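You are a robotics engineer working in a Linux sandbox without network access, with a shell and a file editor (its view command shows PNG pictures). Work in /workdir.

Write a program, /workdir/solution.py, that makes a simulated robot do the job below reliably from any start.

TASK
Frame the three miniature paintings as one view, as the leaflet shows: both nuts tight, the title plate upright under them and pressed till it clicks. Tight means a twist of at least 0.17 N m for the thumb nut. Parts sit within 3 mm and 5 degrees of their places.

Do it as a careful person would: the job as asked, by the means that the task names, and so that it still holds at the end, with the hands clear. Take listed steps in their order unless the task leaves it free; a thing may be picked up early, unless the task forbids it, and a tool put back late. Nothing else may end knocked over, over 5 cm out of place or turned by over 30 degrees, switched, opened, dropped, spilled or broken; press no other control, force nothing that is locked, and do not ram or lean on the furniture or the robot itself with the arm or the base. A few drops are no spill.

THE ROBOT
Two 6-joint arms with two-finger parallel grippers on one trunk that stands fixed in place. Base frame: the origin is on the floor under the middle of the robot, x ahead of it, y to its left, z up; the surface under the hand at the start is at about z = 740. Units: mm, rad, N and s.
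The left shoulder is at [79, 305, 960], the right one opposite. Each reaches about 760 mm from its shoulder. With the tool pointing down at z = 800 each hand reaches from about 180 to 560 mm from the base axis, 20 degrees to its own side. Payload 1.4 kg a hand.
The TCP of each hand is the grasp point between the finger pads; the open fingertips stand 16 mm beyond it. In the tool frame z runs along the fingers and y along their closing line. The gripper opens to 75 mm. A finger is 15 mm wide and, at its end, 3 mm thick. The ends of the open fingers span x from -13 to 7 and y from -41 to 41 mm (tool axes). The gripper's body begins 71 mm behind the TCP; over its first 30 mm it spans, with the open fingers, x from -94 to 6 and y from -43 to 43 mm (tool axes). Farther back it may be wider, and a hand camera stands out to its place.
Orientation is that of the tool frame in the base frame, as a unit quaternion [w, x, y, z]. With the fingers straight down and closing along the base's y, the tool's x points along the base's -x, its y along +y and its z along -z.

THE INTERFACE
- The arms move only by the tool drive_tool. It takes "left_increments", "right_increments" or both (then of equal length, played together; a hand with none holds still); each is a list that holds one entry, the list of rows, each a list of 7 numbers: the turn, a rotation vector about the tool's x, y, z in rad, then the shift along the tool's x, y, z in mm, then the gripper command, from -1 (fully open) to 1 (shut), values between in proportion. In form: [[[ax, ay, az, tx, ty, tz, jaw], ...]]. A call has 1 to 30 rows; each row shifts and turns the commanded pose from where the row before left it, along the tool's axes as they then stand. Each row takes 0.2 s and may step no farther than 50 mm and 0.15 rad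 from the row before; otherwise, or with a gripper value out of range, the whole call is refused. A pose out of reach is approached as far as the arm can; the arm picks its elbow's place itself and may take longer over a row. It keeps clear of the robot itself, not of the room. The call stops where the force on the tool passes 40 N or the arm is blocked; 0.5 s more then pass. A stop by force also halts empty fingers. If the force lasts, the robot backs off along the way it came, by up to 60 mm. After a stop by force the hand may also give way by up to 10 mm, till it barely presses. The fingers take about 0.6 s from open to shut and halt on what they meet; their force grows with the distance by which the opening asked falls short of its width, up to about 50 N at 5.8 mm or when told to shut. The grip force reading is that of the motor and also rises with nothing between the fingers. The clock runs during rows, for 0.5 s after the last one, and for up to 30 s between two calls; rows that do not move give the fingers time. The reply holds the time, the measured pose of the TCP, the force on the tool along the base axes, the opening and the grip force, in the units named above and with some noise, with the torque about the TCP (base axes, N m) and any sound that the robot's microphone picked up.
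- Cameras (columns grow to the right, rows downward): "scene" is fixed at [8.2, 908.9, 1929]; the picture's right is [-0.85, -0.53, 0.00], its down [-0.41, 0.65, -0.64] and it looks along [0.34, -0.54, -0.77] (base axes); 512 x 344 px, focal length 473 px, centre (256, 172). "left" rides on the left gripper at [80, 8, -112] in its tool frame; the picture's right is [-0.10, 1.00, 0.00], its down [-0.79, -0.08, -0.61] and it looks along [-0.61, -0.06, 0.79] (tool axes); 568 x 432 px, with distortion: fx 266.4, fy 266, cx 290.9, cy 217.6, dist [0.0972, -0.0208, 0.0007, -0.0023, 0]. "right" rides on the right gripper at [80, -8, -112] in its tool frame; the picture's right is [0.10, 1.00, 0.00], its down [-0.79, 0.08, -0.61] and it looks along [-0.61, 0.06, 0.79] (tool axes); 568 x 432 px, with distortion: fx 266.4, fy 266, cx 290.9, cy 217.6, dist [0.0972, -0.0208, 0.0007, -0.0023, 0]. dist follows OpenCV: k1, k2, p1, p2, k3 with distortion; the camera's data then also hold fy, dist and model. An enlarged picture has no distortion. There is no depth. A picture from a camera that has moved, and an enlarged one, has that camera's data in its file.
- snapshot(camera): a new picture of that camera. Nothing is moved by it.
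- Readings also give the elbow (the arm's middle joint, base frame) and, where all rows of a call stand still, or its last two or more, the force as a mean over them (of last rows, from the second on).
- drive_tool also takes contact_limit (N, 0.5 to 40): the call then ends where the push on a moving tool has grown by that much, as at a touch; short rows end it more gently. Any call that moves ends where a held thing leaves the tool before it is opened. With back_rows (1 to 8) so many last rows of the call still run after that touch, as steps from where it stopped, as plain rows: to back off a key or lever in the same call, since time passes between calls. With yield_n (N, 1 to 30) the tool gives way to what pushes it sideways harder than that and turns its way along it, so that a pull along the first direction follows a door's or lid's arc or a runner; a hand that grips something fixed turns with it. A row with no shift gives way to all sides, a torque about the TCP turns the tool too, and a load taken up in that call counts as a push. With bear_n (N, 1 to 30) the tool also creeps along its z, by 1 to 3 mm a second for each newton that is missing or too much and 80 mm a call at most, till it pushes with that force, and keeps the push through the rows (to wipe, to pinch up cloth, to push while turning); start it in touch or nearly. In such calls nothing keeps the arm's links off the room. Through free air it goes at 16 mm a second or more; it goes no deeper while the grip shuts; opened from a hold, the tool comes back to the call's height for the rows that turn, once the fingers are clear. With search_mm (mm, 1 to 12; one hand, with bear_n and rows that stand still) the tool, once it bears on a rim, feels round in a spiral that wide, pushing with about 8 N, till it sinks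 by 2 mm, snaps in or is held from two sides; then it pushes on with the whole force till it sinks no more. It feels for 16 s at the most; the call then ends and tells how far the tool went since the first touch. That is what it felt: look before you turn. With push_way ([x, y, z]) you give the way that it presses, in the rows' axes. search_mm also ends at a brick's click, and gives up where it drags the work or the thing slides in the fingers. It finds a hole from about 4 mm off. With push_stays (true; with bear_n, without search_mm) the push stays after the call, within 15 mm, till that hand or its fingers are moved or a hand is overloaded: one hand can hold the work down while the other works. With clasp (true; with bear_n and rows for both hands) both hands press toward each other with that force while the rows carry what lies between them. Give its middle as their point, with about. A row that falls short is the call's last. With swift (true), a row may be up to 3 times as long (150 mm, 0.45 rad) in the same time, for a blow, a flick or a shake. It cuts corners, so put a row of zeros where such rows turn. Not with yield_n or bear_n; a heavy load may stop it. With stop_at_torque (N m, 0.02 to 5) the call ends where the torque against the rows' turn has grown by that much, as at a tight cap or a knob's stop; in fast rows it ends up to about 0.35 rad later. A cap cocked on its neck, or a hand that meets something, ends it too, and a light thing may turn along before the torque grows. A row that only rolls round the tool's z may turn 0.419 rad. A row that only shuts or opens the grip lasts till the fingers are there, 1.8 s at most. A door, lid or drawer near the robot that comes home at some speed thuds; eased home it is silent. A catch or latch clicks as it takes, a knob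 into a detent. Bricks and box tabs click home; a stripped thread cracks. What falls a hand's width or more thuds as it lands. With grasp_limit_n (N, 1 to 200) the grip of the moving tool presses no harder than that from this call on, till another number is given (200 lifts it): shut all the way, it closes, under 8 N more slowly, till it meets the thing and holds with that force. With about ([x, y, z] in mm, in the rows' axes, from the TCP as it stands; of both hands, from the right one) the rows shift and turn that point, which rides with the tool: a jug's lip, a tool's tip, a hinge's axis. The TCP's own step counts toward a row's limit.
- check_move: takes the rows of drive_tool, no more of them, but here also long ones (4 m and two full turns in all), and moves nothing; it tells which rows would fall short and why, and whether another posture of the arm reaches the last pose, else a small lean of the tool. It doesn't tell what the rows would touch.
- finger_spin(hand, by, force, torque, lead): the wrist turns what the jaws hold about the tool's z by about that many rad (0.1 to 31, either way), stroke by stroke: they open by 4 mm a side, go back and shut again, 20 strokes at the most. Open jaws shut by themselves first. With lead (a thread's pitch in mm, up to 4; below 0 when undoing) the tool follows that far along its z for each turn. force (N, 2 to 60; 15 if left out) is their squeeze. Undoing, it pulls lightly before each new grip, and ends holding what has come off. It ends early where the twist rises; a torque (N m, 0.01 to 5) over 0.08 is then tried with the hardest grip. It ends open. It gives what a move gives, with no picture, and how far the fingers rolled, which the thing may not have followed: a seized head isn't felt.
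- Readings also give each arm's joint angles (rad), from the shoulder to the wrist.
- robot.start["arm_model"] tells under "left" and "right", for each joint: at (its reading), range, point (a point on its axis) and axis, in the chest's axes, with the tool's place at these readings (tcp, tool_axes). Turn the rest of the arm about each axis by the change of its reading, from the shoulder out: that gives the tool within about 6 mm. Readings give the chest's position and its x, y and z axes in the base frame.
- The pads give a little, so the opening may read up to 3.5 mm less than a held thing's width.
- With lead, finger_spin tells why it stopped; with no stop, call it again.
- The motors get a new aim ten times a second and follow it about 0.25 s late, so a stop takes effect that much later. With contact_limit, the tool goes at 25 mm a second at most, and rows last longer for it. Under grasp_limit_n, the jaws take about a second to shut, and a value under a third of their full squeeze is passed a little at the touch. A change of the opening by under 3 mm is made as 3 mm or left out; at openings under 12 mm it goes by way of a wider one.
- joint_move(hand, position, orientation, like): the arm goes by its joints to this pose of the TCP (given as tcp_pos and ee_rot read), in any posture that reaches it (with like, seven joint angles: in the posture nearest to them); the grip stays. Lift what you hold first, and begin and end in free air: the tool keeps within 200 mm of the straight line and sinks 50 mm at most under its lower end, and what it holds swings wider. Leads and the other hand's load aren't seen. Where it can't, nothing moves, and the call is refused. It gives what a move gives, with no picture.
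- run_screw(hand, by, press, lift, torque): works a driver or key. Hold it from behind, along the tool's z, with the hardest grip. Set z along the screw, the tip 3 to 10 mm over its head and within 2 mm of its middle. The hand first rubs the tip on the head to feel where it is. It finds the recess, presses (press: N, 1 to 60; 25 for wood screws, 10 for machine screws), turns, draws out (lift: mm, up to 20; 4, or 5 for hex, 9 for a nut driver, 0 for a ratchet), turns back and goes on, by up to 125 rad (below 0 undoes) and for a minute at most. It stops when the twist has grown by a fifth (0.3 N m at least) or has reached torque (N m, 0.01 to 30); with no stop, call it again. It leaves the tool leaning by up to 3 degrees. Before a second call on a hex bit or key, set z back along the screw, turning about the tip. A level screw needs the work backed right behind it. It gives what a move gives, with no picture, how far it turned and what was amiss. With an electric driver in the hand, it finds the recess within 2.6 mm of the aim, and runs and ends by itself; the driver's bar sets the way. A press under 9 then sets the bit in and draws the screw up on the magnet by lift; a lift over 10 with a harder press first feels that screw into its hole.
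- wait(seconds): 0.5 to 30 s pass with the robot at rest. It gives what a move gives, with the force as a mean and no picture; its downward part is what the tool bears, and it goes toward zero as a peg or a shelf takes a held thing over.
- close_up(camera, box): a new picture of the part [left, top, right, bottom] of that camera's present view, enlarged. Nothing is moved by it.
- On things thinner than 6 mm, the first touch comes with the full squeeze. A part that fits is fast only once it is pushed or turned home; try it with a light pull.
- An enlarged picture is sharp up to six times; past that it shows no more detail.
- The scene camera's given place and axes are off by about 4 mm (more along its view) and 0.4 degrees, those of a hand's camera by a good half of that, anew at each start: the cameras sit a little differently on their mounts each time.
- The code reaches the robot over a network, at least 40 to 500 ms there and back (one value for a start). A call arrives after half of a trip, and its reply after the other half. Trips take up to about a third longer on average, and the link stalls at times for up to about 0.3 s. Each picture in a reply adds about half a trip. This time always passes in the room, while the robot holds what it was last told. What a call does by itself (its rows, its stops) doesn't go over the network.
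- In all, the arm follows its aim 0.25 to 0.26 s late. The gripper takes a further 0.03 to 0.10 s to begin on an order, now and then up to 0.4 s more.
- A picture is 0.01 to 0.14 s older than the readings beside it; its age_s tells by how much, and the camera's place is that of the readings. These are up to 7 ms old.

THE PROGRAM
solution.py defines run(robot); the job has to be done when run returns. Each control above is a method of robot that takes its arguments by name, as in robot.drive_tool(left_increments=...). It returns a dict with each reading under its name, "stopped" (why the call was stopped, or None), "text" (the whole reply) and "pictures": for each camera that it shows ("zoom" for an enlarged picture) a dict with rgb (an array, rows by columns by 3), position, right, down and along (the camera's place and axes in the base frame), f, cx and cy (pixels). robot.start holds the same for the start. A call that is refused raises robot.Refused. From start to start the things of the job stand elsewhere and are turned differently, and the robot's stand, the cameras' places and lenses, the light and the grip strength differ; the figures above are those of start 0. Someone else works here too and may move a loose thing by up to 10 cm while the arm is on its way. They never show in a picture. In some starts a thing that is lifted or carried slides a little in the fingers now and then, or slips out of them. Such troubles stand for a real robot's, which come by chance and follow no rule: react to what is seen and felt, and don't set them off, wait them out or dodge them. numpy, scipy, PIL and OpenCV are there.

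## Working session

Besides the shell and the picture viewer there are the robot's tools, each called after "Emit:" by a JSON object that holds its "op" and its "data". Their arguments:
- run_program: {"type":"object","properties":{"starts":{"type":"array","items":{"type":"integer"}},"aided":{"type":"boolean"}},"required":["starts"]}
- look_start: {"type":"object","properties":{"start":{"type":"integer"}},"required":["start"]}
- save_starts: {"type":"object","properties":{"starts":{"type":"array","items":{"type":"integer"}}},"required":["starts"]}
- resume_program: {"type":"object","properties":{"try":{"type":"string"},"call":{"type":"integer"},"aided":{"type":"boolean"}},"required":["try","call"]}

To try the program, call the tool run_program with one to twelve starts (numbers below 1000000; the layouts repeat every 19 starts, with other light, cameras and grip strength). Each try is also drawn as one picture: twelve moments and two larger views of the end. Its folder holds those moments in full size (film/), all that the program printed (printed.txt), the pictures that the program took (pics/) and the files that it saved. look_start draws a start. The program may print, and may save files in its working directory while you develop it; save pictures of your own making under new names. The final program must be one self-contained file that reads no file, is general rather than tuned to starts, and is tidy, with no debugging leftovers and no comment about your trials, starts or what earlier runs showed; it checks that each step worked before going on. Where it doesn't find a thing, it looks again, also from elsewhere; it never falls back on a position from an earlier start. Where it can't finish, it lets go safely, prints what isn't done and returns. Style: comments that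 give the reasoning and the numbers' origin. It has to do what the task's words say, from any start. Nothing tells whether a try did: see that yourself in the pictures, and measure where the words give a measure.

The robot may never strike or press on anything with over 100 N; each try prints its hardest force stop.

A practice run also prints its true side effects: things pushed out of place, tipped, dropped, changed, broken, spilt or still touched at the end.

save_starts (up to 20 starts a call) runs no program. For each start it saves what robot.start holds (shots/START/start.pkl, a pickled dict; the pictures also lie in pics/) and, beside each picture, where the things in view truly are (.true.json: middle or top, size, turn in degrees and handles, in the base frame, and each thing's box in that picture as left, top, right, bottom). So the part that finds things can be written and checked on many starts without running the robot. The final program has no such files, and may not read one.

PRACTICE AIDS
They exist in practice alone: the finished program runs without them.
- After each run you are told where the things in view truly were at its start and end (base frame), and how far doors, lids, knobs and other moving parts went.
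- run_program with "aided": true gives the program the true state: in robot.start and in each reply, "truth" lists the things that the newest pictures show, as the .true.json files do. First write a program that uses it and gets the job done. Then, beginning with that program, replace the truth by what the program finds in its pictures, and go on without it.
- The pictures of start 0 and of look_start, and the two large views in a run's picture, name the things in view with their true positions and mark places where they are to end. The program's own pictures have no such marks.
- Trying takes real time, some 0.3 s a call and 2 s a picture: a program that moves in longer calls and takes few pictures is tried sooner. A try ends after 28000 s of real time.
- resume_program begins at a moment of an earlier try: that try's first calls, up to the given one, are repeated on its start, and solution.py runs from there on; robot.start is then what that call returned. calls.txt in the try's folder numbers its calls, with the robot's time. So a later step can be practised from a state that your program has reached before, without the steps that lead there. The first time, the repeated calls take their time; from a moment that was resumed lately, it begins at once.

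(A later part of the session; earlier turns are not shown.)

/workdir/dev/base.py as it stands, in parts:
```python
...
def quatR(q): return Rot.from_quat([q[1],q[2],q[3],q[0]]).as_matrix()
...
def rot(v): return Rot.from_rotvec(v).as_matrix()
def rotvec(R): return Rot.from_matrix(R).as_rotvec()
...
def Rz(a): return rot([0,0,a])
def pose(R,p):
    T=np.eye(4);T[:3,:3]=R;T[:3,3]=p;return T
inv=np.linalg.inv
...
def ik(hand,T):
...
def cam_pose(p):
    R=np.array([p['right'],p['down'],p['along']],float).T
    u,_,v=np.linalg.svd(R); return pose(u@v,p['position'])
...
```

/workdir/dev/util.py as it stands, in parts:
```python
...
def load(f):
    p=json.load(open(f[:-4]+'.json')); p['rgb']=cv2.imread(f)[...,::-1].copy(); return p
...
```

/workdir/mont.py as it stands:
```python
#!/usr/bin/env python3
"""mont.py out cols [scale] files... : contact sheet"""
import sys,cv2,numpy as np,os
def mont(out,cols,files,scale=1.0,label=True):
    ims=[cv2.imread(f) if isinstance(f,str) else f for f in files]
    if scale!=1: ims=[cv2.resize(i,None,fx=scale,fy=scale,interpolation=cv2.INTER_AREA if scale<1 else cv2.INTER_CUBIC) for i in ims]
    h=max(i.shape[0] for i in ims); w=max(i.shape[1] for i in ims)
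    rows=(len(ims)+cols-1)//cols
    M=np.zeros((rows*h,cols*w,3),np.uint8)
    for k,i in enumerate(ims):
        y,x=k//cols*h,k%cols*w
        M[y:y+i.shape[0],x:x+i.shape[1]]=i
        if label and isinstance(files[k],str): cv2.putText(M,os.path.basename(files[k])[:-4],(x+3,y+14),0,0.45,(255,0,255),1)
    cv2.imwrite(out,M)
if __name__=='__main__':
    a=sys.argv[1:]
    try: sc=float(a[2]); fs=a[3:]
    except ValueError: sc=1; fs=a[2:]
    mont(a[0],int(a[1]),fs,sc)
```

View /workdir/v/b.png

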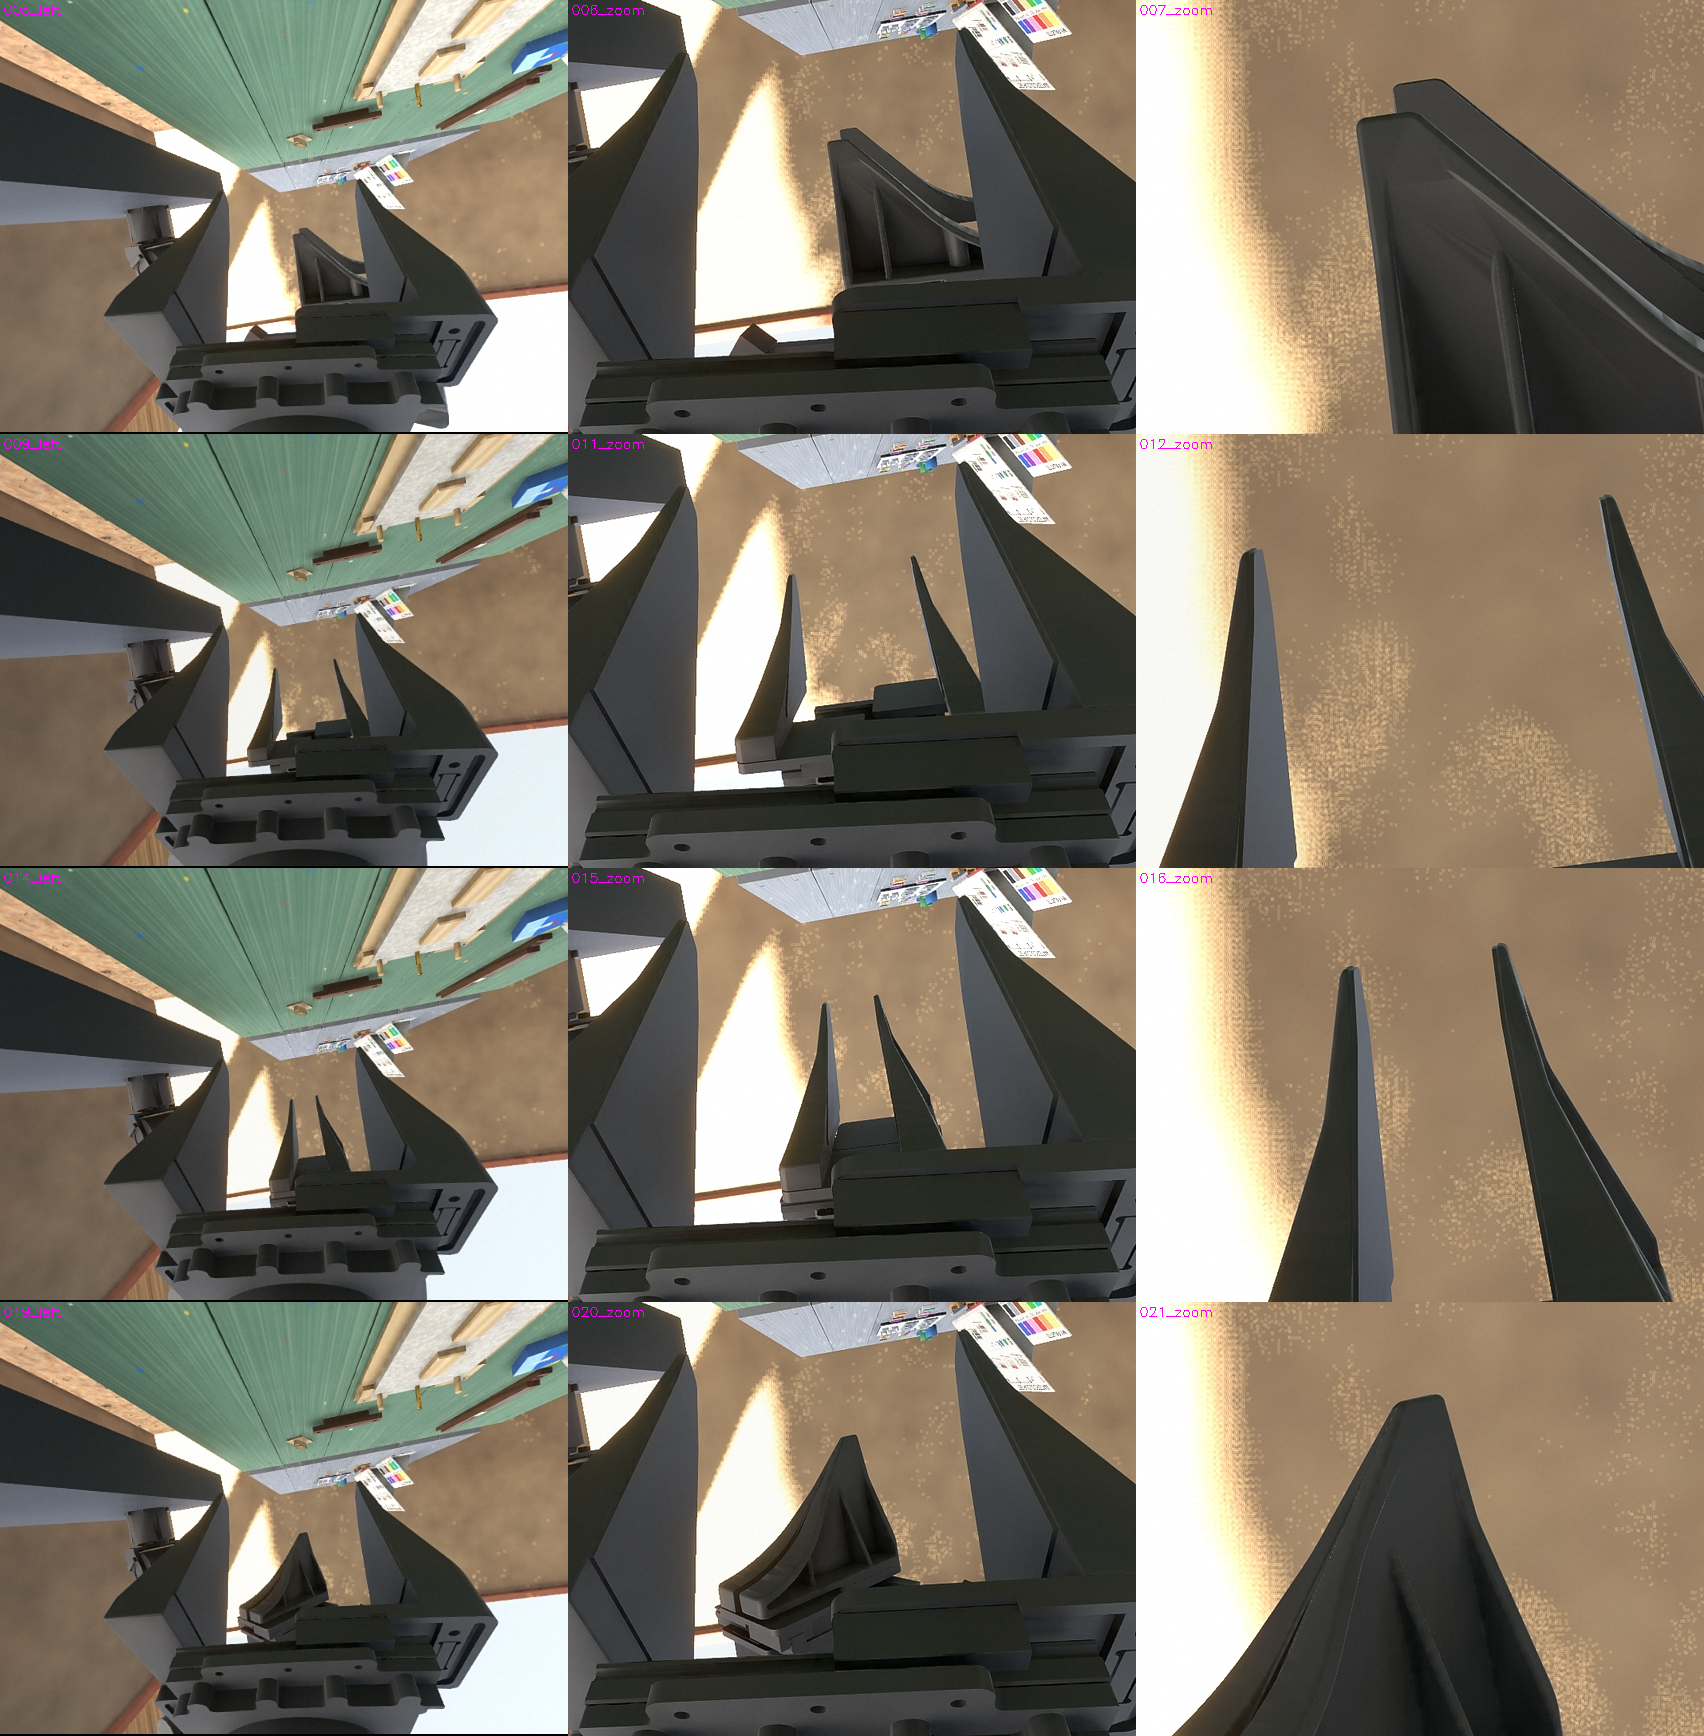

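View /workdir/v/a.png

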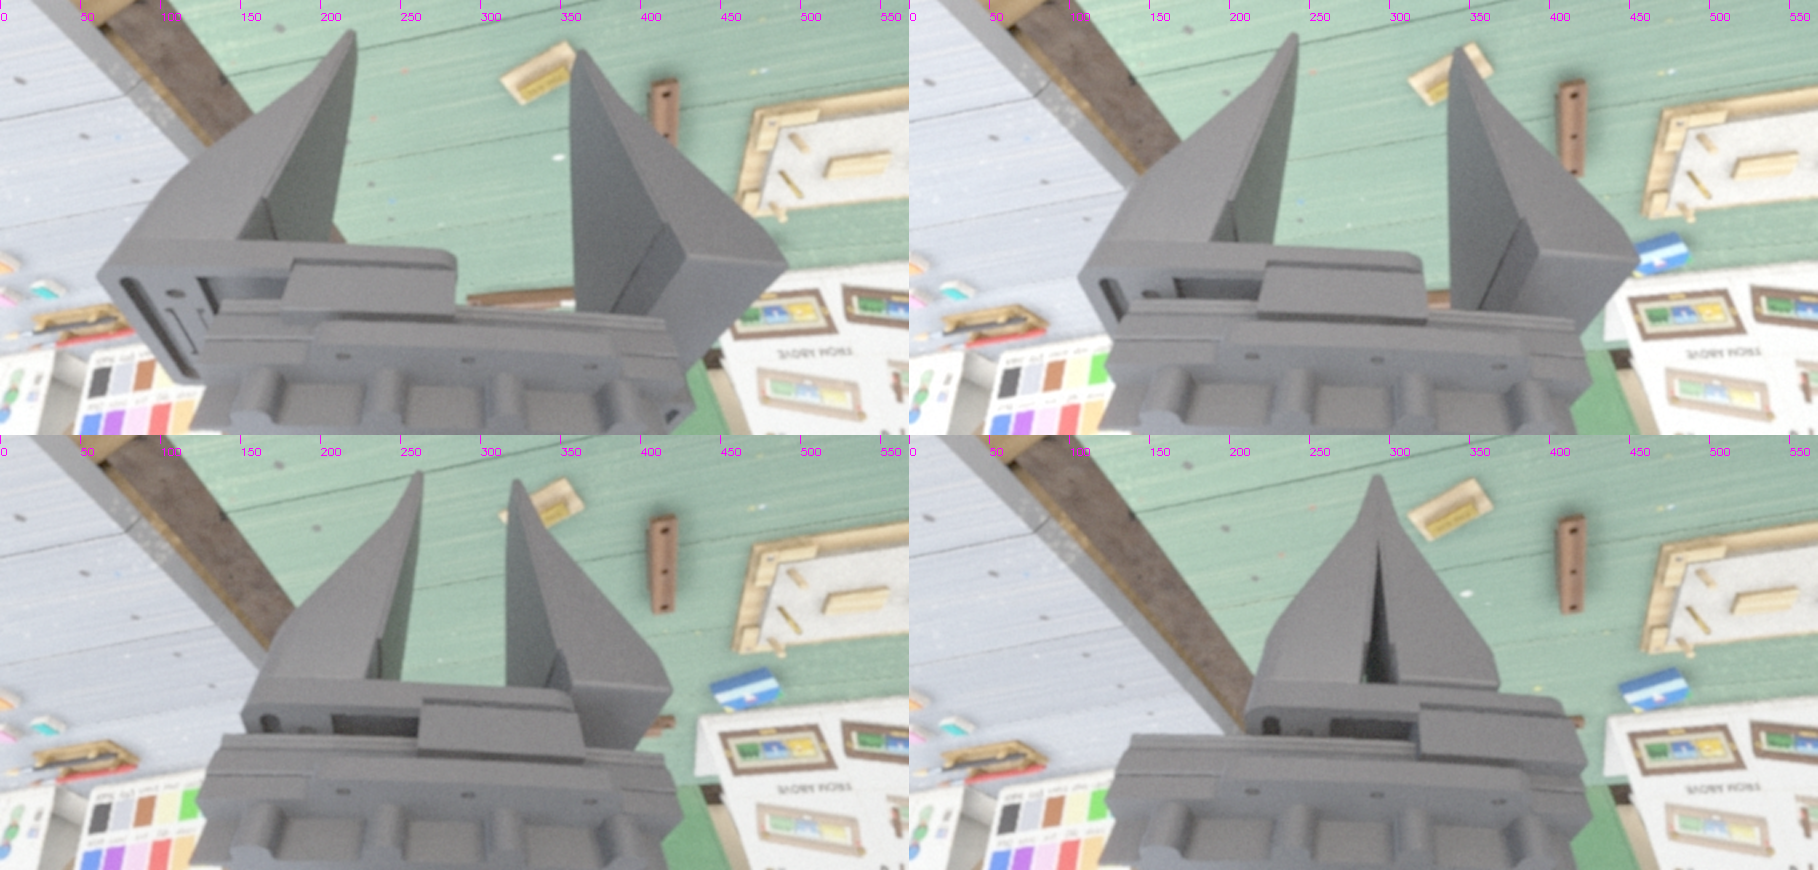

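```bash
cd /workdir
cat > dev/vis.py <<'E'
import numpy as np, cv2
from scipy.spatial import ConvexHull
from scipy.ndimage import gaussian_filter1d
from base import *

COLOURS=dict(table=(112,160,135),wood=(228,197,145),board=(208,205,197),rail=(130,80,60),brass=(160,130,35),
             steel=(170,175,185),label=(240,240,240),hole=(40,30,25),finger=(60,60,65),yellow=(245,205,40),blue=(30,90,200),green=(50,160,65),paper=(230,228,225),any=(128,128,128))
PAINT=list(COLOURS)
CHROMA=np.array([[1,-1,0],[.5,.5,-1]]).T/np.array([2**.5,1.5**.5])
TINT=np.log(np.array(list(COLOURS.values()),float)+20)@CHROMA

class Solid:
    def __init__(s,points,paint,edges=True):
        P=np.array(points,float); hull=ConvexHull(P)
        s.paint=PAINT.index(paint)
        _,first=np.unique(np.round(hull.equations,4)+0.0,axis=0,return_index=True)
        s.planes=hull.equations[first]
        s.mid=(P.min(0)+P.max(0))/2; s.radius=np.linalg.norm(P-s.mid,axis=1).max()
        s.points=P[hull.vertices]
        E=[]
        for i,(tri,near) in enumerate(zip(hull.simplices,hull.neighbors)):
            for k in range(3):
                a,b=hull.equations[i,:3],hull.equations[near[k],:3]
                if edges and near[k]>i and a@b<0.9999: E.append([P[tri[k-1]],P[tri[k-2]],a,b])
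        s.edges=np.array(E).reshape(-1,4,3)
def box(x,y,size,z0,z1,paint,bevel=0,**k):
    lv=[(z0,0),(z1-bevel,0),(z1,bevel)]
    return Solid([(x+i*(size[0]/2-b),y+j*(size[1]/2-b),z) for z,b in lv for i in(-1,1) for j in(-1,1)],paint,**k)
def peg(x,y,dia,z0,z1,paint,bevel=(0,0),n=16,**k):
    lv=[(z0,0),(z1-bevel[1],0),(z1,bevel[0])]; a=np.arange(n)*2*np.pi/n; g=2/(1+np.cos(np.pi/n))
    return Solid([(x+g*(dia/2-b)*np.cos(t),y+g*(dia/2-b)*np.sin(t),z) for z,b in lv for t in a],paint,**k)
class Shape:
    def __init__(s,solids):
        s.solids=solids; s.edges=np.concatenate([x.edges for x in solids])
        s.owner=np.concatenate([[i]*len(x.edges) for i,x in enumerate(solids)]).astype(int)

def cast(rays,bodies):
    """first hit of unit rays from the camera: distance, paint, normal, body number"""
    n=len(rays); dist=np.full(n,1e6); paint=np.full(n,PAINT.index('any')); normal=np.zeros((n,3)); who=np.full(n,-1)
    for b,(shape,T) in enumerate(bodies):
        R=T[:3,:3]; o=-T[:3,3]@R; d=rays@R
        for s in shape.solids:
            v=s.mid-o; i=np.flatnonzero(v@v-(d@v)**2<s.radius**2)
            if not len(i): continue
            den=d[i]@s.planes[:,:3].T; den[np.abs(den)<1e-12]=1e-12
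            t=-(s.planes[:,:3]@o+s.planes[:,3])/den
            tin=np.where(den<0,t,-1e9); f=tin.argmax(1); tin=tin.max(1)
            ok=(tin<np.where(den>0,t,1e9).min(1))&(tin>0)&(tin<dist[i])
            i=i[ok]; dist[i]=tin[ok]; paint[i]=s.paint; normal[i]=s.planes[f[ok],:3]@R.T; who[i]=b
    return dist,paint,normal,who

class View:
    def __init__(s,p):
        s.p=p; s.rgb=np.asarray(p['rgb']); s.h,s.w=s.rgb.shape[:2]; s.f=p['f']
        s.img=cv2.GaussianBlur(s.rgb.astype(np.float32),(0,0),0.7)
    def pix(s,X):
        p=s.p; z=np.maximum(X[...,2],1.0); x,y=X[...,0]/z,X[...,1]/z
        if p.get('dist') is not None:
            k1,k2,p1,p2,k3=p['dist'];r=np.minimum(x*x+y*y,2.5);g=1+r*(k1+r*(k2+r*k3))
            x,y=x*g+2*p1*x*y+p2*(r+2*x*x),y*g+p1*(r+2*y*y)+2*p2*x*y
        return np.stack([p['cx']+p['f']*x,p['cy']+p.get('fy',p['f'])*y],-1)-0.5
    def inside(s,uv,m=3): return (uv[...,0]>m)&(uv[...,0]<s.w-1-m)&(uv[...,1]>m)&(uv[...,1]<s.h-1-m)
    def at(s,uv,img=None):
        uv=uv.astype(np.float32)
        return cv2.remap(s.img if img is None else img,uv[...,0],uv[...,1],cv2.INTER_LINEAR,borderMode=cv2.BORDER_REPLICATE)
def unit(v): return v/(np.linalg.norm(v,axis=-1,keepdims=True)+1e-12)
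def apply(T,X): return np.asarray(X,float)@T[:3,:3].T+T[:3,3]

class Outline:
    """visible edge points of bodies[0] in a view"""
    def __init__(s,view,bodies,gap=6,blind=None):
        shape,T=bodies[0]; R=T[:3,:3]; E=shape.edges
        A,B=apply(T,E[:,0]),apply(T,E[:,1]); n1,n2=E[:,2]@R.T,E[:,3]@R.T
        f1,f2=(A*n1).sum(1)<0,(A*n2).sum(1)<0
        keep=np.flatnonzero((f1^f2)|(f1&f2&((n1*n2).sum(1)<0.5)))
        A,B=A[keep],B[keep]; L=np.linalg.norm(B-A,axis=1)
        near=np.maximum(np.minimum(A[:,2],B[:,2]),90)
        cnt=np.clip(np.ceil(L*view.f/near/gap*2),1,600).astype(int)
        e=np.repeat(np.arange(len(A)),cnt); k=np.arange(len(e))-np.repeat(np.cumsum(cnt)-cnt,cnt)
        step=(B-A)[e]/cnt[e,None]; X=A[e]+step*(k[:,None]+.5)
        uv=view.pix(X); tv=view.pix(X+step/2)-view.pix(X-step/2); ln=np.linalg.norm(tv,axis=1)
        run=np.cumsum(np.minimum(ln/gap*np.where(cnt[e]>2,1,1.5),1)); ok=(np.diff(np.floor(run),prepend=0)>0)&(X[:,2]>20)&view.inside(uv)
        X,uv,tv,step,e=X[ok],uv[ok],unit(tv[ok]),step[ok],e[ok]
        nv=np.stack([-tv[:,1],tv[:,0]],1); ray=unit(X); side=unit(np.cross(ray,step))
        side*=np.sign(((view.pix(X+side)-uv)*nv).sum(1))[:,None]
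        d=np.linalg.norm(X,axis=1); eps=1.2/view.f
        da,pa,na,wa=cast(unit(ray+eps*side),bodies); db,pb,nb,wb=cast(unit(ray-eps*side),bodies)
        tol=6*eps*d+0.3
        own=((wa==0)&(np.abs(da-d)<tol))|((wb==0)&(np.abs(db-d)<tol))
        ok=own&(np.minimum(da,db)>d-tol)&((pa!=pb)|((na*nb).sum(1)<0.6)|(np.abs(da-db)>2*tol+2))
        if blind is not None: ok&=view.at(uv[None],blind)[0]<0.5 if len(uv) else ok
        s.view=view; s.X=apply(inv(T),X[ok]); s.uv=uv[ok]; s.n=nv[ok]; s.edge=keep[e[ok]]; s.paints=(pa[ok],pb[ok])
        tint=TINT[pa[ok]]-TINT[pb[ok]]; size=np.linalg.norm(tint,axis=1)
        vague=np.isin(pa[ok],VAGUE)|np.isin(pb[ok],VAGUE)
        s.tint=unit(tint)*((size>0.12)&~vague)[:,None]
        s.weight=np.where(pa[ok]==pb[ok],0.4,1.0)
    def response(s,a,b):
        """how much the colours a and b on both sides look like the expected edge, 0..1"""
        d=np.log(a+20)-np.log(b+20); lum=np.abs(d.mean(-1)); c=d@CHROMA
        sh=(len(s.tint),)+(1,)*(c.ndim-2)
        tint=s.tint.reshape(*sh,2); known=np.abs(tint).sum(-1)>0
        along=(c*tint).sum(-1)
        return np.where(known,np.maximum(along+np.minimum(0.35*lum,0.03+np.abs(along)),0),0.6*np.hypot(lum,np.linalg.norm(c,axis=-1)))
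    def profile(s,reach,gap):
        o=np.arange(-reach-1,reach+2.); t=np.stack([s.n[:,1],-s.n[:,0]],1)
        line=s.uv[:,None]+o[None,:,None]*s.n[:,None]
        I=sum(s.view.at(line+k*gap/3*t[:,None]) for k in(-1,0,1))/3
        return s.response(I[:,2:],I[:,:-2])*s.view.inside(line[:,1:-1],0)
VAGUE=[PAINT.index(k) for k in('any','hole','yellow','blue','green','finger')]
def twist(d): return pose(rot(d[3:]),d[:3])
def untwist(T): return np.concatenate([T[:3,3],rotvec(T[:3,:3])])
def jacobian(o,T,P):
    X=apply(inv(P)@T,o.X); J=np.empty((len(X),6)); u0=o.view.pix(apply(P,X))
    for k in range(6):
        d=np.zeros(6); d[k]=1e-2 if k<3 else 1e-4
        J[:,k]=((o.view.pix(apply(P@twist(d),X))-u0)*o.n).sum(1)/d[k]
    return J
def peaks(r,keep=4):
    """offsets and strengths of the strongest local maxima in each row"""
    l,m,h=r[:,:-2],r[:,1:-1],r[:,2:]
    val=np.where((m>=l)&(m>h),m,0); off=np.arange(1,r.shape[1]-1)-(r.shape[1]-1)/2+0.5*(l-h)/np.minimum(l-2*m+h,-1e-9)
    val=np.maximum(val-0.7*np.median(r,axis=1,keepdims=True),0)
    i=np.argsort(-val,1)[:,:keep]
    return np.take_along_axis(off,i,1),np.take_along_axis(val,i,1)
def refine(views,shape,T,P,sigma,others=(),start=None,reach=(12,6,3),gap=6,blind=None):
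    """T prior pose of shape in the camera frame, P pivot frame, sigma prior spread along P's axes"""
    W=np.diag(1/np.array(sigma,float)**2); cur=T if start is None else start
    for R in reach:
        outs=[Outline(v,[(shape,cur),*others],gap,None if blind is None else blind(v)) for v in views]
        outs=[o for o in outs if len(o.X)]
        if not outs: return None
        d0=untwist(inv(P)@cur@inv(T)@P); Pc=P@twist(d0)
        J=np.concatenate([jacobian(o,cur,Pc) for o in outs]); w0=np.concatenate([o.weight for o in outs])
        off,val=peaks(np.concatenate([o.profile(R+3,gap) for o in outs]),5)
        val=val**2/(val**2+0.05**2)*np.sqrt(np.minimum(val,0.3)/0.3)
        d=np.zeros(6)
        for s in np.geomspace(R/2,max(R/6,0.6),6):
            r=off-(J@d)[:,None]; g=val*np.exp(-0.5*(r/s)**2); tot=g.sum(1)
            w=w0*tot/(tot+0.08); res=(g*r).sum(1)/(tot+1e-9)
            H=(J.T*w)@J/(s*s*4); d=d+np.linalg.solve(H+W,J.T@(w*res)/(s*s*4)-W@(d0+d))
        cur=Pc@twist(d)@inv(Pc)@cur
    r=off-(J@d)[:,None]; hit=(val*np.exp(-0.5*(r/1.0)**2)).max(1)
    return dict(T=cur,score=(w0*hit).sum()/w0.sum(),n=w0.sum(),H=H,outs=outs,hit=hit,res=res,w=w,d=d0+d,J=J)
def search(view,shape,T,P,offsets,others=(),keep=3,blur=2.0,gap=10,blind=None,most=160):
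    """scores pose offsets (rows of 6, along P's axes) by the edges' response; best few, well apart"""
    o=Outline(view,[(shape,T),*others],gap,None if blind is None else blind(view))
    if len(o.X)<5: return []
    i=np.linspace(0,len(o.X)-1,min(most,len(o.X))).astype(int); o.tint=o.tint[i]
    img=cv2.GaussianBlur(view.img,(0,0),blur*0.7); X=apply(inv(P)@T,o.X[i])
    Rm=Rot.from_rotvec(offsets[:,3:]).as_matrix()
    uv=view.pix(apply(P,np.einsum('kab,nb->nka',Rm,X)+offsets[None,:,:3])); n=o.n[i,None]*blur
    r=o.response(view.at(uv+n,img),view.at(uv-n,img))*view.inside(uv,0)
    sc=(o.weight[i,None]*r/(r+0.1)).sum(0)/o.weight[i].sum(); best=[]
    for _ in range(keep):
        k=sc.argmax(); best.append((sc[k],P@twist(offsets[k])@inv(P)@T))
        sc[np.linalg.norm(uv[::8]-uv[::8,k:k+1],axis=2).mean(0)<3*blur]=-1
    return best
def draw(fit_or_outs,scale=1):
    outs=fit_or_outs['outs'] if isinstance(fit_or_outs,dict) else fit_or_outs
    hit=fit_or_outs['hit'] if isinstance(fit_or_outs,dict) else np.ones(99999); ims=[];k=0
    for o in outs:
        im=cv2.resize(o.view.rgb[...,::-1].copy(),None,fx=scale,fy=scale,interpolation=cv2.INTER_CUBIC)
        for uv in o.uv:
            h=hit[k];k+=1
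            cv2.circle(im,tuple(int(round(((x+.5)*scale-.5)*16)) for x in uv),14,(255,0,255) if h>.25 else (0,0,255),-1,cv2.LINE_AA,4)
        ims.append(im)
    return ims
TABLE=Shape([box(0,0,(4000,4000),-30,0,'table',edges=False)])
G=dict(jx=171,jy=85,jz=6,bz=12,bx=151,by=65,cz=16,cw=15,cl=30,cg=0.5,kx=24.5,ky=14.5,kz=20,kb=2,kp=76,dd=7,dz=31,db=1.2,sd=6,sz=48,sb=1.2,px=140,py=54,sx=159,sy=73,scd=7)
def board(G=G):
    g=type('g',(),G); S=[box(0,0,(2*g.jx,2*g.jy),0,g.jz,'wood'),box(0,0,(2*g.bx,2*g.by),g.jz,g.bz,'board')]
    S+=[box(k*g.kp,0,(2*g.kx,2*g.ky),g.bz,g.kz,'wood',g.kb) for k in(-1,0,1)]
    for i in(-1,1):
        S.append(peg(i*g.px,0,g.sd,g.bz,g.sz,'brass',(g.sb,2)))
        for j in(-1,1):
            X,Y=151+g.cg,65+g.cg
            S+=[peg(i*g.px,j*g.py,g.dd,g.bz,g.dz,'wood',(g.db,2)),box(i*(X+g.cw/2),j*(Y+(g.cw-g.cl)/2),(g.cw,g.cw+g.cl),g.jz,g.cz,'wood'),
                box(i*(X-g.cl/2),j*(Y+g.cw/2),(g.cl,g.cw),g.jz,g.cz,'wood'),peg(i*g.sx,j*g.sy,g.scd,g.cz,g.cz+.5,'steel')]
    return Shape(S)
def finger_points(opening,side):
    lv=[(16,-8,6,3),(-6,-33,7,6.5),(-45,-80,7,21),(-64,-92,7,26)]
    return [[(x,side*(opening/2+y),z) for z,x0,x1,t in lv[k:k+2] for x in(x0,x1) for y in(0,t)] for k in range(3)]
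def gripper_mask(view,mount,opening,grow=2.0):
    m=np.zeros((view.h,view.w),np.uint8); C=inv(mount)
    hulls=finger_points(opening,1)+finger_points(opening,-1)+[[(x,y,z) for x in(-94,7) for y in(-66,66) for z in(-59,-112)]]
    for H in hulls:
        X=apply(C,H); X=np.concatenate([X,(X[:,None]+X[None]).reshape(-1,3)/2]); X=X[X[:,2]>15]
        cv2.fillConvexPoly(m,cv2.convexHull(np.clip(view.pix(X),-9000,9000).astype(np.int32)),1)
    k=int(grow*view.f/130+2)*2+1
    return cv2.dilate(m,cv2.getStructuringElement(cv2.MORPH_ELLIPSE,(k,k))).astype(np.float32)
E
cat > /tmp/t.py <<'E'
import sys; sys.path.insert(0,'/workdir/dev'); sys.path.insert(0,'/workdir')
from vis import *
from mont import mont
B=board(); 
def getviews(run):
    st,log=pickle.load(open(f'runs/{run}/log.pkl','rb')); out=[]
    for n,k,r,last in log:
        if n in('snapshot','close_up') and k['camera']!='scene':
            p=list(r['pictures'].values())[0]
            if n=='snapshot': out.append([k['camera'],last,[p]])
            else: out[-1][2].append(p)
    return st,out
if __name__=='__main__':
  for run,b in (('007_start2',(530,-100)),('007_start6',(480,-50)),('007_start7',(480,-200))):
    st,vs=getviews(run); F=pose(Rz(-90*D),[*b,740]); ims=[]; res=[]
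    for h,last,ps in vs:
        if abs(last[h+'_joint angles'][0]+.9)<.02: continue
        t=time.time()
        tool_=pose(quatR(last[h+'_ee_rot']),last[h+'_tcp_pos']); C=cam_pose(ps[0]); mount=inv(tool_)@C
        V=[View(p) for p in ps]; masks={id(v):gripper_mask(v,mount,last[h+'_opening']) for v in V}; blind=lambda v:masks[id(v)]
        T=inv(C)@F; P=inv(C)@pose(F[:3,:3],tool_[:3,3])
        g=np.array([[x,y,0,0,0,a*D] for x in range(-24,25,2) for y in range(-24,25,2) for a in(-4,-2,0,2,4)],float)
        oth=[(TABLE,T)]
        c=search(V[0],B,T,P,g,oth,blind=blind,blur=3)
        fits=[refine(V[:1],B,T,P,[10,10,10,.07,.07,.07],oth,start=x[1],reach=(16,10,6,3),blind=blind) for x in c]
        f=max(fits,key=lambda f:f['score']*f['n'])
        f=refine(V,B,T,P,[10,10,10,.07,.07,.07],oth,start=f['T'],reach=(4,3),blind=blind)
        true=F@inv(f['T'])@inv(mount)
        print(run,h,'%.2f %d'%(f['score'],f['n']),np.array([x['score'] for x in fits]),true[:3,3]-tool_[:3,3],rotvec(true[:3,:3]@tool_[:3,:3].T)/D,'%.1fs'%(time.time()-t))
        ims+=draw(f); res.append((h,last,ps,f['T'],f['score'],mount))
    mont(f'v/{run}.png',4,ims[:12])
    pickle.dump((F,res),open(f'/tmp/{run}.pkl','wb'))
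E
python3 /tmp/t.py > /tmp/o.txt; head -28 /tmp/o.txt
```

```text
007_start2 left 0.34 194 [0.36 0.35 0.36] [-0.28 -3.85 16.7 ] [ 1.46 -2.5  -0.21] 0.2s
007_start2 left 0.42 134 [0.4  0.39 0.27] [ 0.27 -4.6  14.79] [-0.08 -1.32 -0.71] 0.2s
007_start2 left 0.39 730 [0.5  0.51 0.5 ] [ -6.96 -10.23   4.23] [ 3.05 -5.7  -1.38] 0.2s
007_start2 left 0.46 334 [0.46 0.45 0.45] [-5.71 -7.11  2.54] [-0.2  -3.69 -0.65] 0.2s
007_start2 left 0.40 373 [0.38 0.37 0.38] [-3.02 -2.19  0.3 ] [ 1.51 -4.91 -0.23] 0.2s
007_start2 left 0.30 645 [0.31 0.32 0.31] [-1.1  -9.19 10.05] [ 0.09 -1.13 -0.82] 0.2s
007_start2 left 0.30 486 [0.32 0.36 0.33] [-1.44 -4.03  5.89] [ 0.46 -1.85 -0.31] 0.2s
007_start2 left 0.20 330 [0.19 0.19 0.15] [-5.03 -8.91  7.92] [ 0.98 -2.51 -0.43] 0.2s
007_start2 left 0.32 521 [0.41 0.42 0.41] [-1.06 -5.33  9.24] [ 0.17 -3.91 -0.51] 0.2s
007_start2 left 0.38 261 [0.35 0.36 0.36] [-4.87 -9.35  9.  ] [ 0.88 -0.67 -0.47] 0.2s
007_start2 left 0.43 127 [0.36 0.42 0.37] [  0.77 -12.5   16.16] [-0.29  0.39 -1.27] 0.2s
007_start2 left 0.31 420 [0.31 0.33 0.35] [ 1.08 -6.38 13.66] [ 1.1  -2.51 -0.68] 0.2s
007_start2 left 0.43 252 [0.39 0.39 0.49] [-1.69 -9.45  9.15] [ 1.45 -0.9  -0.47] 0.2s
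007_start2 left 0.62 280 [0.56 0.56 0.59] [-0.27 -5.33  5.67] [ 0.08 -2.86 -1.14] 0.2s
007_start2 right 0.36 399 [0.37 0.37 0.37] [  1.14  -0.33 -11.25] [-1.05 -3.2   3.72] 0.2s
007_start2 right 0.46 310 [0.47 0.47 0.47] [ 4.57  3.47 -4.03] [-1.83 -0.43  3.62] 0.2s
007_start2 right 0.39 751 [0.47 0.47 0.47] [ 1.05  2.96 -9.14] [-1.93 -3.24  2.95] 0.2s
007_start2 right 0.35 360 [0.35 0.25 0.36] [-1.45  1.4  -9.98] [-3.38 -0.74  2.64] 0.2s
007_start2 right 0.35 305 [0.35 0.35 0.35] [-3.92 -0.54 -1.36] [-0.84  0.28  4.76] 0.2s
007_start2 right 0.38 680 [0.43 0.43 0.44] [ 4.45  1.23 -6.04] [-1.4  -1.86  3.06] 0.2s
007_start2 right 0.32 417 [0.31 0.32 0.32] [ 3.08 -1.18 -3.74] [-2.59  0.03  3.3 ] 0.2s
007_start2 right 0.52 332 [0.52 0.52 0.52] [ 1.6   3.2  -7.46] [-1.79 -2.72  2.85] 0.2s
007_start2 right 0.33 832 [0.38 0.24 0.38] [ 2.63  0.88 -5.52] [-2.37 -2.04  2.85] 0.2s
007_start2 right 0.47 302 [0.46 0.47 0.47] [ 1.27  1.64 -5.72] [-1.56 -2.48  3.4 ] 0.2s
007_start2 right 0.39 382 [0.4 0.2 0.4] [-0.51 -0.06 -8.52] [-1.76 -2.35  2.87] 0.2s
007_start2 right 0.36 661 [0.4  0.41 0.41] [ 1.45  2.18 -4.49] [-0.77 -1.38  3.67] 0.2s
007_start2 right 0.41 286 [0.42 0.42 0.42] [ -4.26   3.76 -10.49] [-2.92 -2.03  2.84] 0.2s
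007_start2 right 0.32 284 [0.32 0.32 0.32] [-5.87  4.13 -4.48] [-2.46 -0.21  3.05] 0.2s
```

```bash
cd /workdir; cat > dev/geom.py <<'E'
from vis import *
def nearest(shape,X):
    A,B=shape.edges[:,0],shape.edges[:,1]; d=B-A
    t=np.clip(((X[:,None]-A)*d).sum(2)/(d*d).sum(1),0,1); Q=A+t[...,None]*d
    k=((Q-X[:,None])**2).sum(2).argmin(1); return Q[np.arange(len(X)),k]
def fitgeom(make,G,keys,data,reaches=(10,6,4,3,3),sigma=[10,10,10,.1,.1,.1],table=True):
    "data: list of [views,T,blind]"
    G=dict(G)
    for R in reaches:
        S=make(G); Sp=[make({**G,k:G[k]+.02}) for k in keys]; H=np.eye(len(keys))*.3; g=np.zeros(len(keys)); sc=[]
        for it in data:
            V,T,blind=it[:3]
            f=refine(V,S,T,T,sigma,[(TABLE,T)] if table else [],reach=(R,),blind=blind); it[1]=f['T']; sc.append(f['score'])
            K=[]
            for o in f['outs']:
                K.append(np.stack([((o.view.pix(apply(T,nearest(s,o.X)))-o.view.pix(apply(T,o.X)))*o.n).sum(1)/.02 for s in Sp],1))
            K=np.concatenate(K); J=f['J']; w=f['w']
            A=np.linalg.inv((J.T*w)@J+np.diag(1/np.array(sigma)**2)); Bm=(J.T*w)@K
            H+=(K.T*w)@K-Bm.T@A@Bm; g+=K.T@(w*f['res'])-Bm.T@A@(J.T@(w*f['res']))
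        d=np.linalg.solve(H,g)*1.5
        for k,x in zip(keys,d): G[k]=G[k]+x
        print(R,'%.3f'%np.mean(sc),' '.join('%s=%.2f'%(k,G[k]) for k in keys))
    return G
E
cat > /tmp/t2.py <<'E'
import sys; sys.path.insert(0,'/workdir/dev'); sys.path.insert(0,'/workdir')
from geom import *
from mont import mont
data=[]
for run in('007_start2','007_start6','007_start7'):
    F,res=pickle.load(open(f'/tmp/{run}.pkl','rb'))
    for h,last,ps,T,sc,mount in res:
        if len(ps)<2: continue
        V=[View(p) for p in ps]; masks={id(v):gripper_mask(v,mount,last[h+'_opening']) for v in V}
        data.append([V,T,(lambda m:lambda v:m[id(v)])(masks)])
keys=[k for k in G if k not in('bx','bz')]
G2=fitgeom(board,G,keys,data,reaches=(10,10,8,8,6,6,6,4,4,4,3,3,3))
S=board(G2); ims=[]
for V,T,b in data[::3]: ims+=draw(refine(V,S,T,T,[10,10,10,.1,.1,.1],[(TABLE,T)],reach=(3,),blind=b))[1:]
mont('v/a.png',3,ims[:6])
E
python3 /tmp/t2.py | cut -c1-260 | sed -n '1p;4p;8p;12,13p'
```

```text
10 0.404 jx=171.21 jy=85.26 jz=3.05 by=65.09 cz=11.43 cw=15.23 cl=30.02 cg=0.40 kx=24.56 ky=14.53 kz=19.20 kb=0.06 kp=75.97 dd=7.59 dz=31.60 db=2.97 sd=4.79 sz=45.52 sb=1.75 px=139.86 py=53.96 sx=158.97 sy=73.06 scd=5.47
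8 0.588 jx=171.29 jy=85.41 jz=3.40 by=65.01 cz=10.58 cw=15.47 cl=30.30 cg=0.44 kx=24.49 ky=14.55 kz=19.37 kb=0.30 kp=75.99 dd=7.53 dz=36.06 db=4.81 sd=5.25 sz=45.95 sb=1.68 px=139.96 py=54.07 sx=159.01 sy=73.04 scd=5.72
4 0.582 jx=171.36 jy=85.32 jz=3.02 by=64.98 cz=10.27 cw=15.52 cl=30.35 cg=0.50 kx=24.56 ky=14.62 kz=19.25 kb=0.49 kp=76.02 dd=7.61 dz=35.54 db=5.36 sd=5.25 sz=45.80 sb=1.93 px=140.04 py=54.10 sx=159.04 sy=73.15 scd=5.75
3 0.583 jx=171.42 jy=85.30 jz=2.92 by=64.94 cz=10.09 cw=15.61 cl=30.33 cg=0.52 kx=24.58 ky=14.64 kz=19.27 kb=0.58 kp=76.03 dd=7.62 dz=35.56 db=5.27 sd=5.23 sz=45.80 sb=1.97 px=140.10 py=54.08 sx=159.09 sy=73.15 scd=5.75
3 0.585 jx=171.42 jy=85.30 jz=2.91 by=64.95 cz=10.09 cw=15.61 cl=30.33 cg=0.52 kx=24.57 ky=14.64 kz=19.23 kb=0.54 kp=76.03 dd=7.62 dz=35.53 db=5.39 sd=5.29 sz=45.61 sb=1.69 px=140.09 py=54.07 sx=159.10 sy=73.14 scd=5.74
```

```bash
cd /workdir; cat > /tmp/t2.py <<'E'
import sys; sys.path.insert(0,'/workdir/dev'); sys.path.insert(0,'/workdir');sys.path.insert(0,'/tmp')
from geom import *
from mont import mont
from t import getviews
def board(G):
    g=type('g',(),G); S=[box(0,0,(2*g.jx,2*g.jy),0,g.jz,'wood',g.jb),box(0,0,(2*g.bx,2*g.by),g.jz,g.bz,'board')]
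    S+=[Solid([(k*g.kp+i*(g.kx-b),j*(g.ky-b),z) for z,b in((g.bz,0),(g.kz-g.kh,0),(g.kz,g.kb)) for i in(-1,1) for j in(-1,1)],'wood') for k in(-1,0,1)]
    for i in(-1,1):
        S.append(peg(i*g.px,0,g.sd,g.bz,g.sz,'brass',(g.sb,g.sh)))
        for j in(-1,1):
            X,Y=151+g.cg,65+g.cg
            S+=[peg(i*g.px,j*g.py,g.dd,g.bz,g.dz,'wood',(g.db,g.dh)),box(i*(X+g.cw/2),j*(Y+(g.cw-g.cl)/2),(g.cw,g.cw+g.cl),g.jz,g.cz,'wood',g.cb),
                box(i*(X-g.cl/2),j*(Y+g.cw/2),(g.cl,g.cw),g.jz,g.cz,'wood',g.cb),peg(i*g.sx,j*g.sy,g.scd,g.cz,g.cz+.5,'steel')]
    return Shape(S)
G=dict(jx=171.4,jy=85.4,jz=6,jb=.5,bz=14,bx=151,by=65,cz=12.5,cw=15.5,cl=30.3,cg=0.5,cb=.5,kx=24.6,ky=14.6,kz=22,kb=1.5,kh=2,kp=76,dd=7.6,dz=33,db=1,dh=2,sd=5.4,sz=48,sb=1,sh=2,px=140,py=54,sx=159,sy=73,scd=5.8)
data=[]
st,vs=getviews('005_start2'); F=pose(Rz(-90*D),[530,-100,740]); B=board(G)
for h,last,ps in vs[2:5]:
    tool_=pose(quatR(last[h+'_ee_rot']),last[h+'_tcp_pos']); C=cam_pose(ps[0]); mount=inv(tool_)@C
    V=[View(p) for p in ps]; masks={id(v):gripper_mask(v,mount,last[h+'_opening']) for v in V}; blind=(lambda m:lambda v:m[id(v)])(masks)
    T=inv(C)@F; P=inv(C)@pose(F[:3,:3],tool_[:3,3])
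    g=np.array([[x,y,0,0,0,a*D] for x in range(-24,25,2) for y in range(-24,25,2) for a in(-4,-2,0,2,4)],float)
    c=search(V[0],B,T,P,g,[(TABLE,T)],blind=blind,blur=3)
    f=max([refine(V[:1],B,T,P,[10,10,10,.07,.07,.07],[(TABLE,T)],start=x[1],reach=(16,10,6,3),blind=blind) for x in c],key=lambda f:f['score']*f['n'])
    data.append([V,f['T'],blind])
for run in('007_start2','007_start6','007_start7'):
    F,res=pickle.load(open(f'/tmp/{run}.pkl','rb'))
    for h,last,ps,T,sc,mount in res:
        if len(ps)<2: continue
        V=[View(p) for p in ps]; masks={id(v):gripper_mask(v,mount,last[h+'_opening']) for v in V}
        data.append([V,T@pose(np.eye(3),[0,0,-2]),(lambda m:lambda v:m[id(v)])(masks)])
for V,T,b in data: pass
keys=[k for k in G if k not in('bx','bz','dh','sh','db','sb','kh','kb','jb','cb')]
for it in data: it[1]=refine(it[0],B,it[1],it[1],[10,10,10,.1,.1,.1],[(TABLE,it[1])],reach=(10,6,4),blind=it[2])['T']
G2=fitgeom(board,G,keys,data,reaches=(6,6,6,4,4,4,3,3))
S=board(G2); ims=[]
for V,T,b in data[:3]: ims+=draw(refine(V,S,T,T,[10,10,10,.1,.1,.1],[(TABLE,T)],reach=(3,),blind=b,gap=8),1.5)[-1:]
V,T,b=data[1]; ims+=draw(refine(V,S,T,T,[10,10,10,.1,.1,.1],[(TABLE,T)],reach=(3,),blind=b,gap=8),1.5)[1:2]
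mont('v/a.png',2,ims[:6])
E
python3 /tmp/t2.py | cut -c1-260 | tail -2
```

```text
3 0.592 jx=170.85 jy=84.96 jz=5.63 by=64.92 cz=12.34 cw=16.25 cl=29.82 cg=-0.07 kx=24.58 ky=14.63 kz=22.31 kp=75.95 dd=7.63 dz=36.95 sd=5.35 sz=47.08 px=139.88 py=53.97 sx=158.88 sy=72.83 scd=5.89
3 0.592 jx=170.86 jy=84.95 jz=5.63 by=64.91 cz=12.31 cw=16.32 cl=29.78 cg=-0.11 kx=24.58 ky=14.63 kz=22.30 kp=75.96 dd=7.63 dz=36.96 sd=5.35 sz=47.09 px=139.88 py=53.96 sx=158.88 sy=72.81 scd=5.89
```

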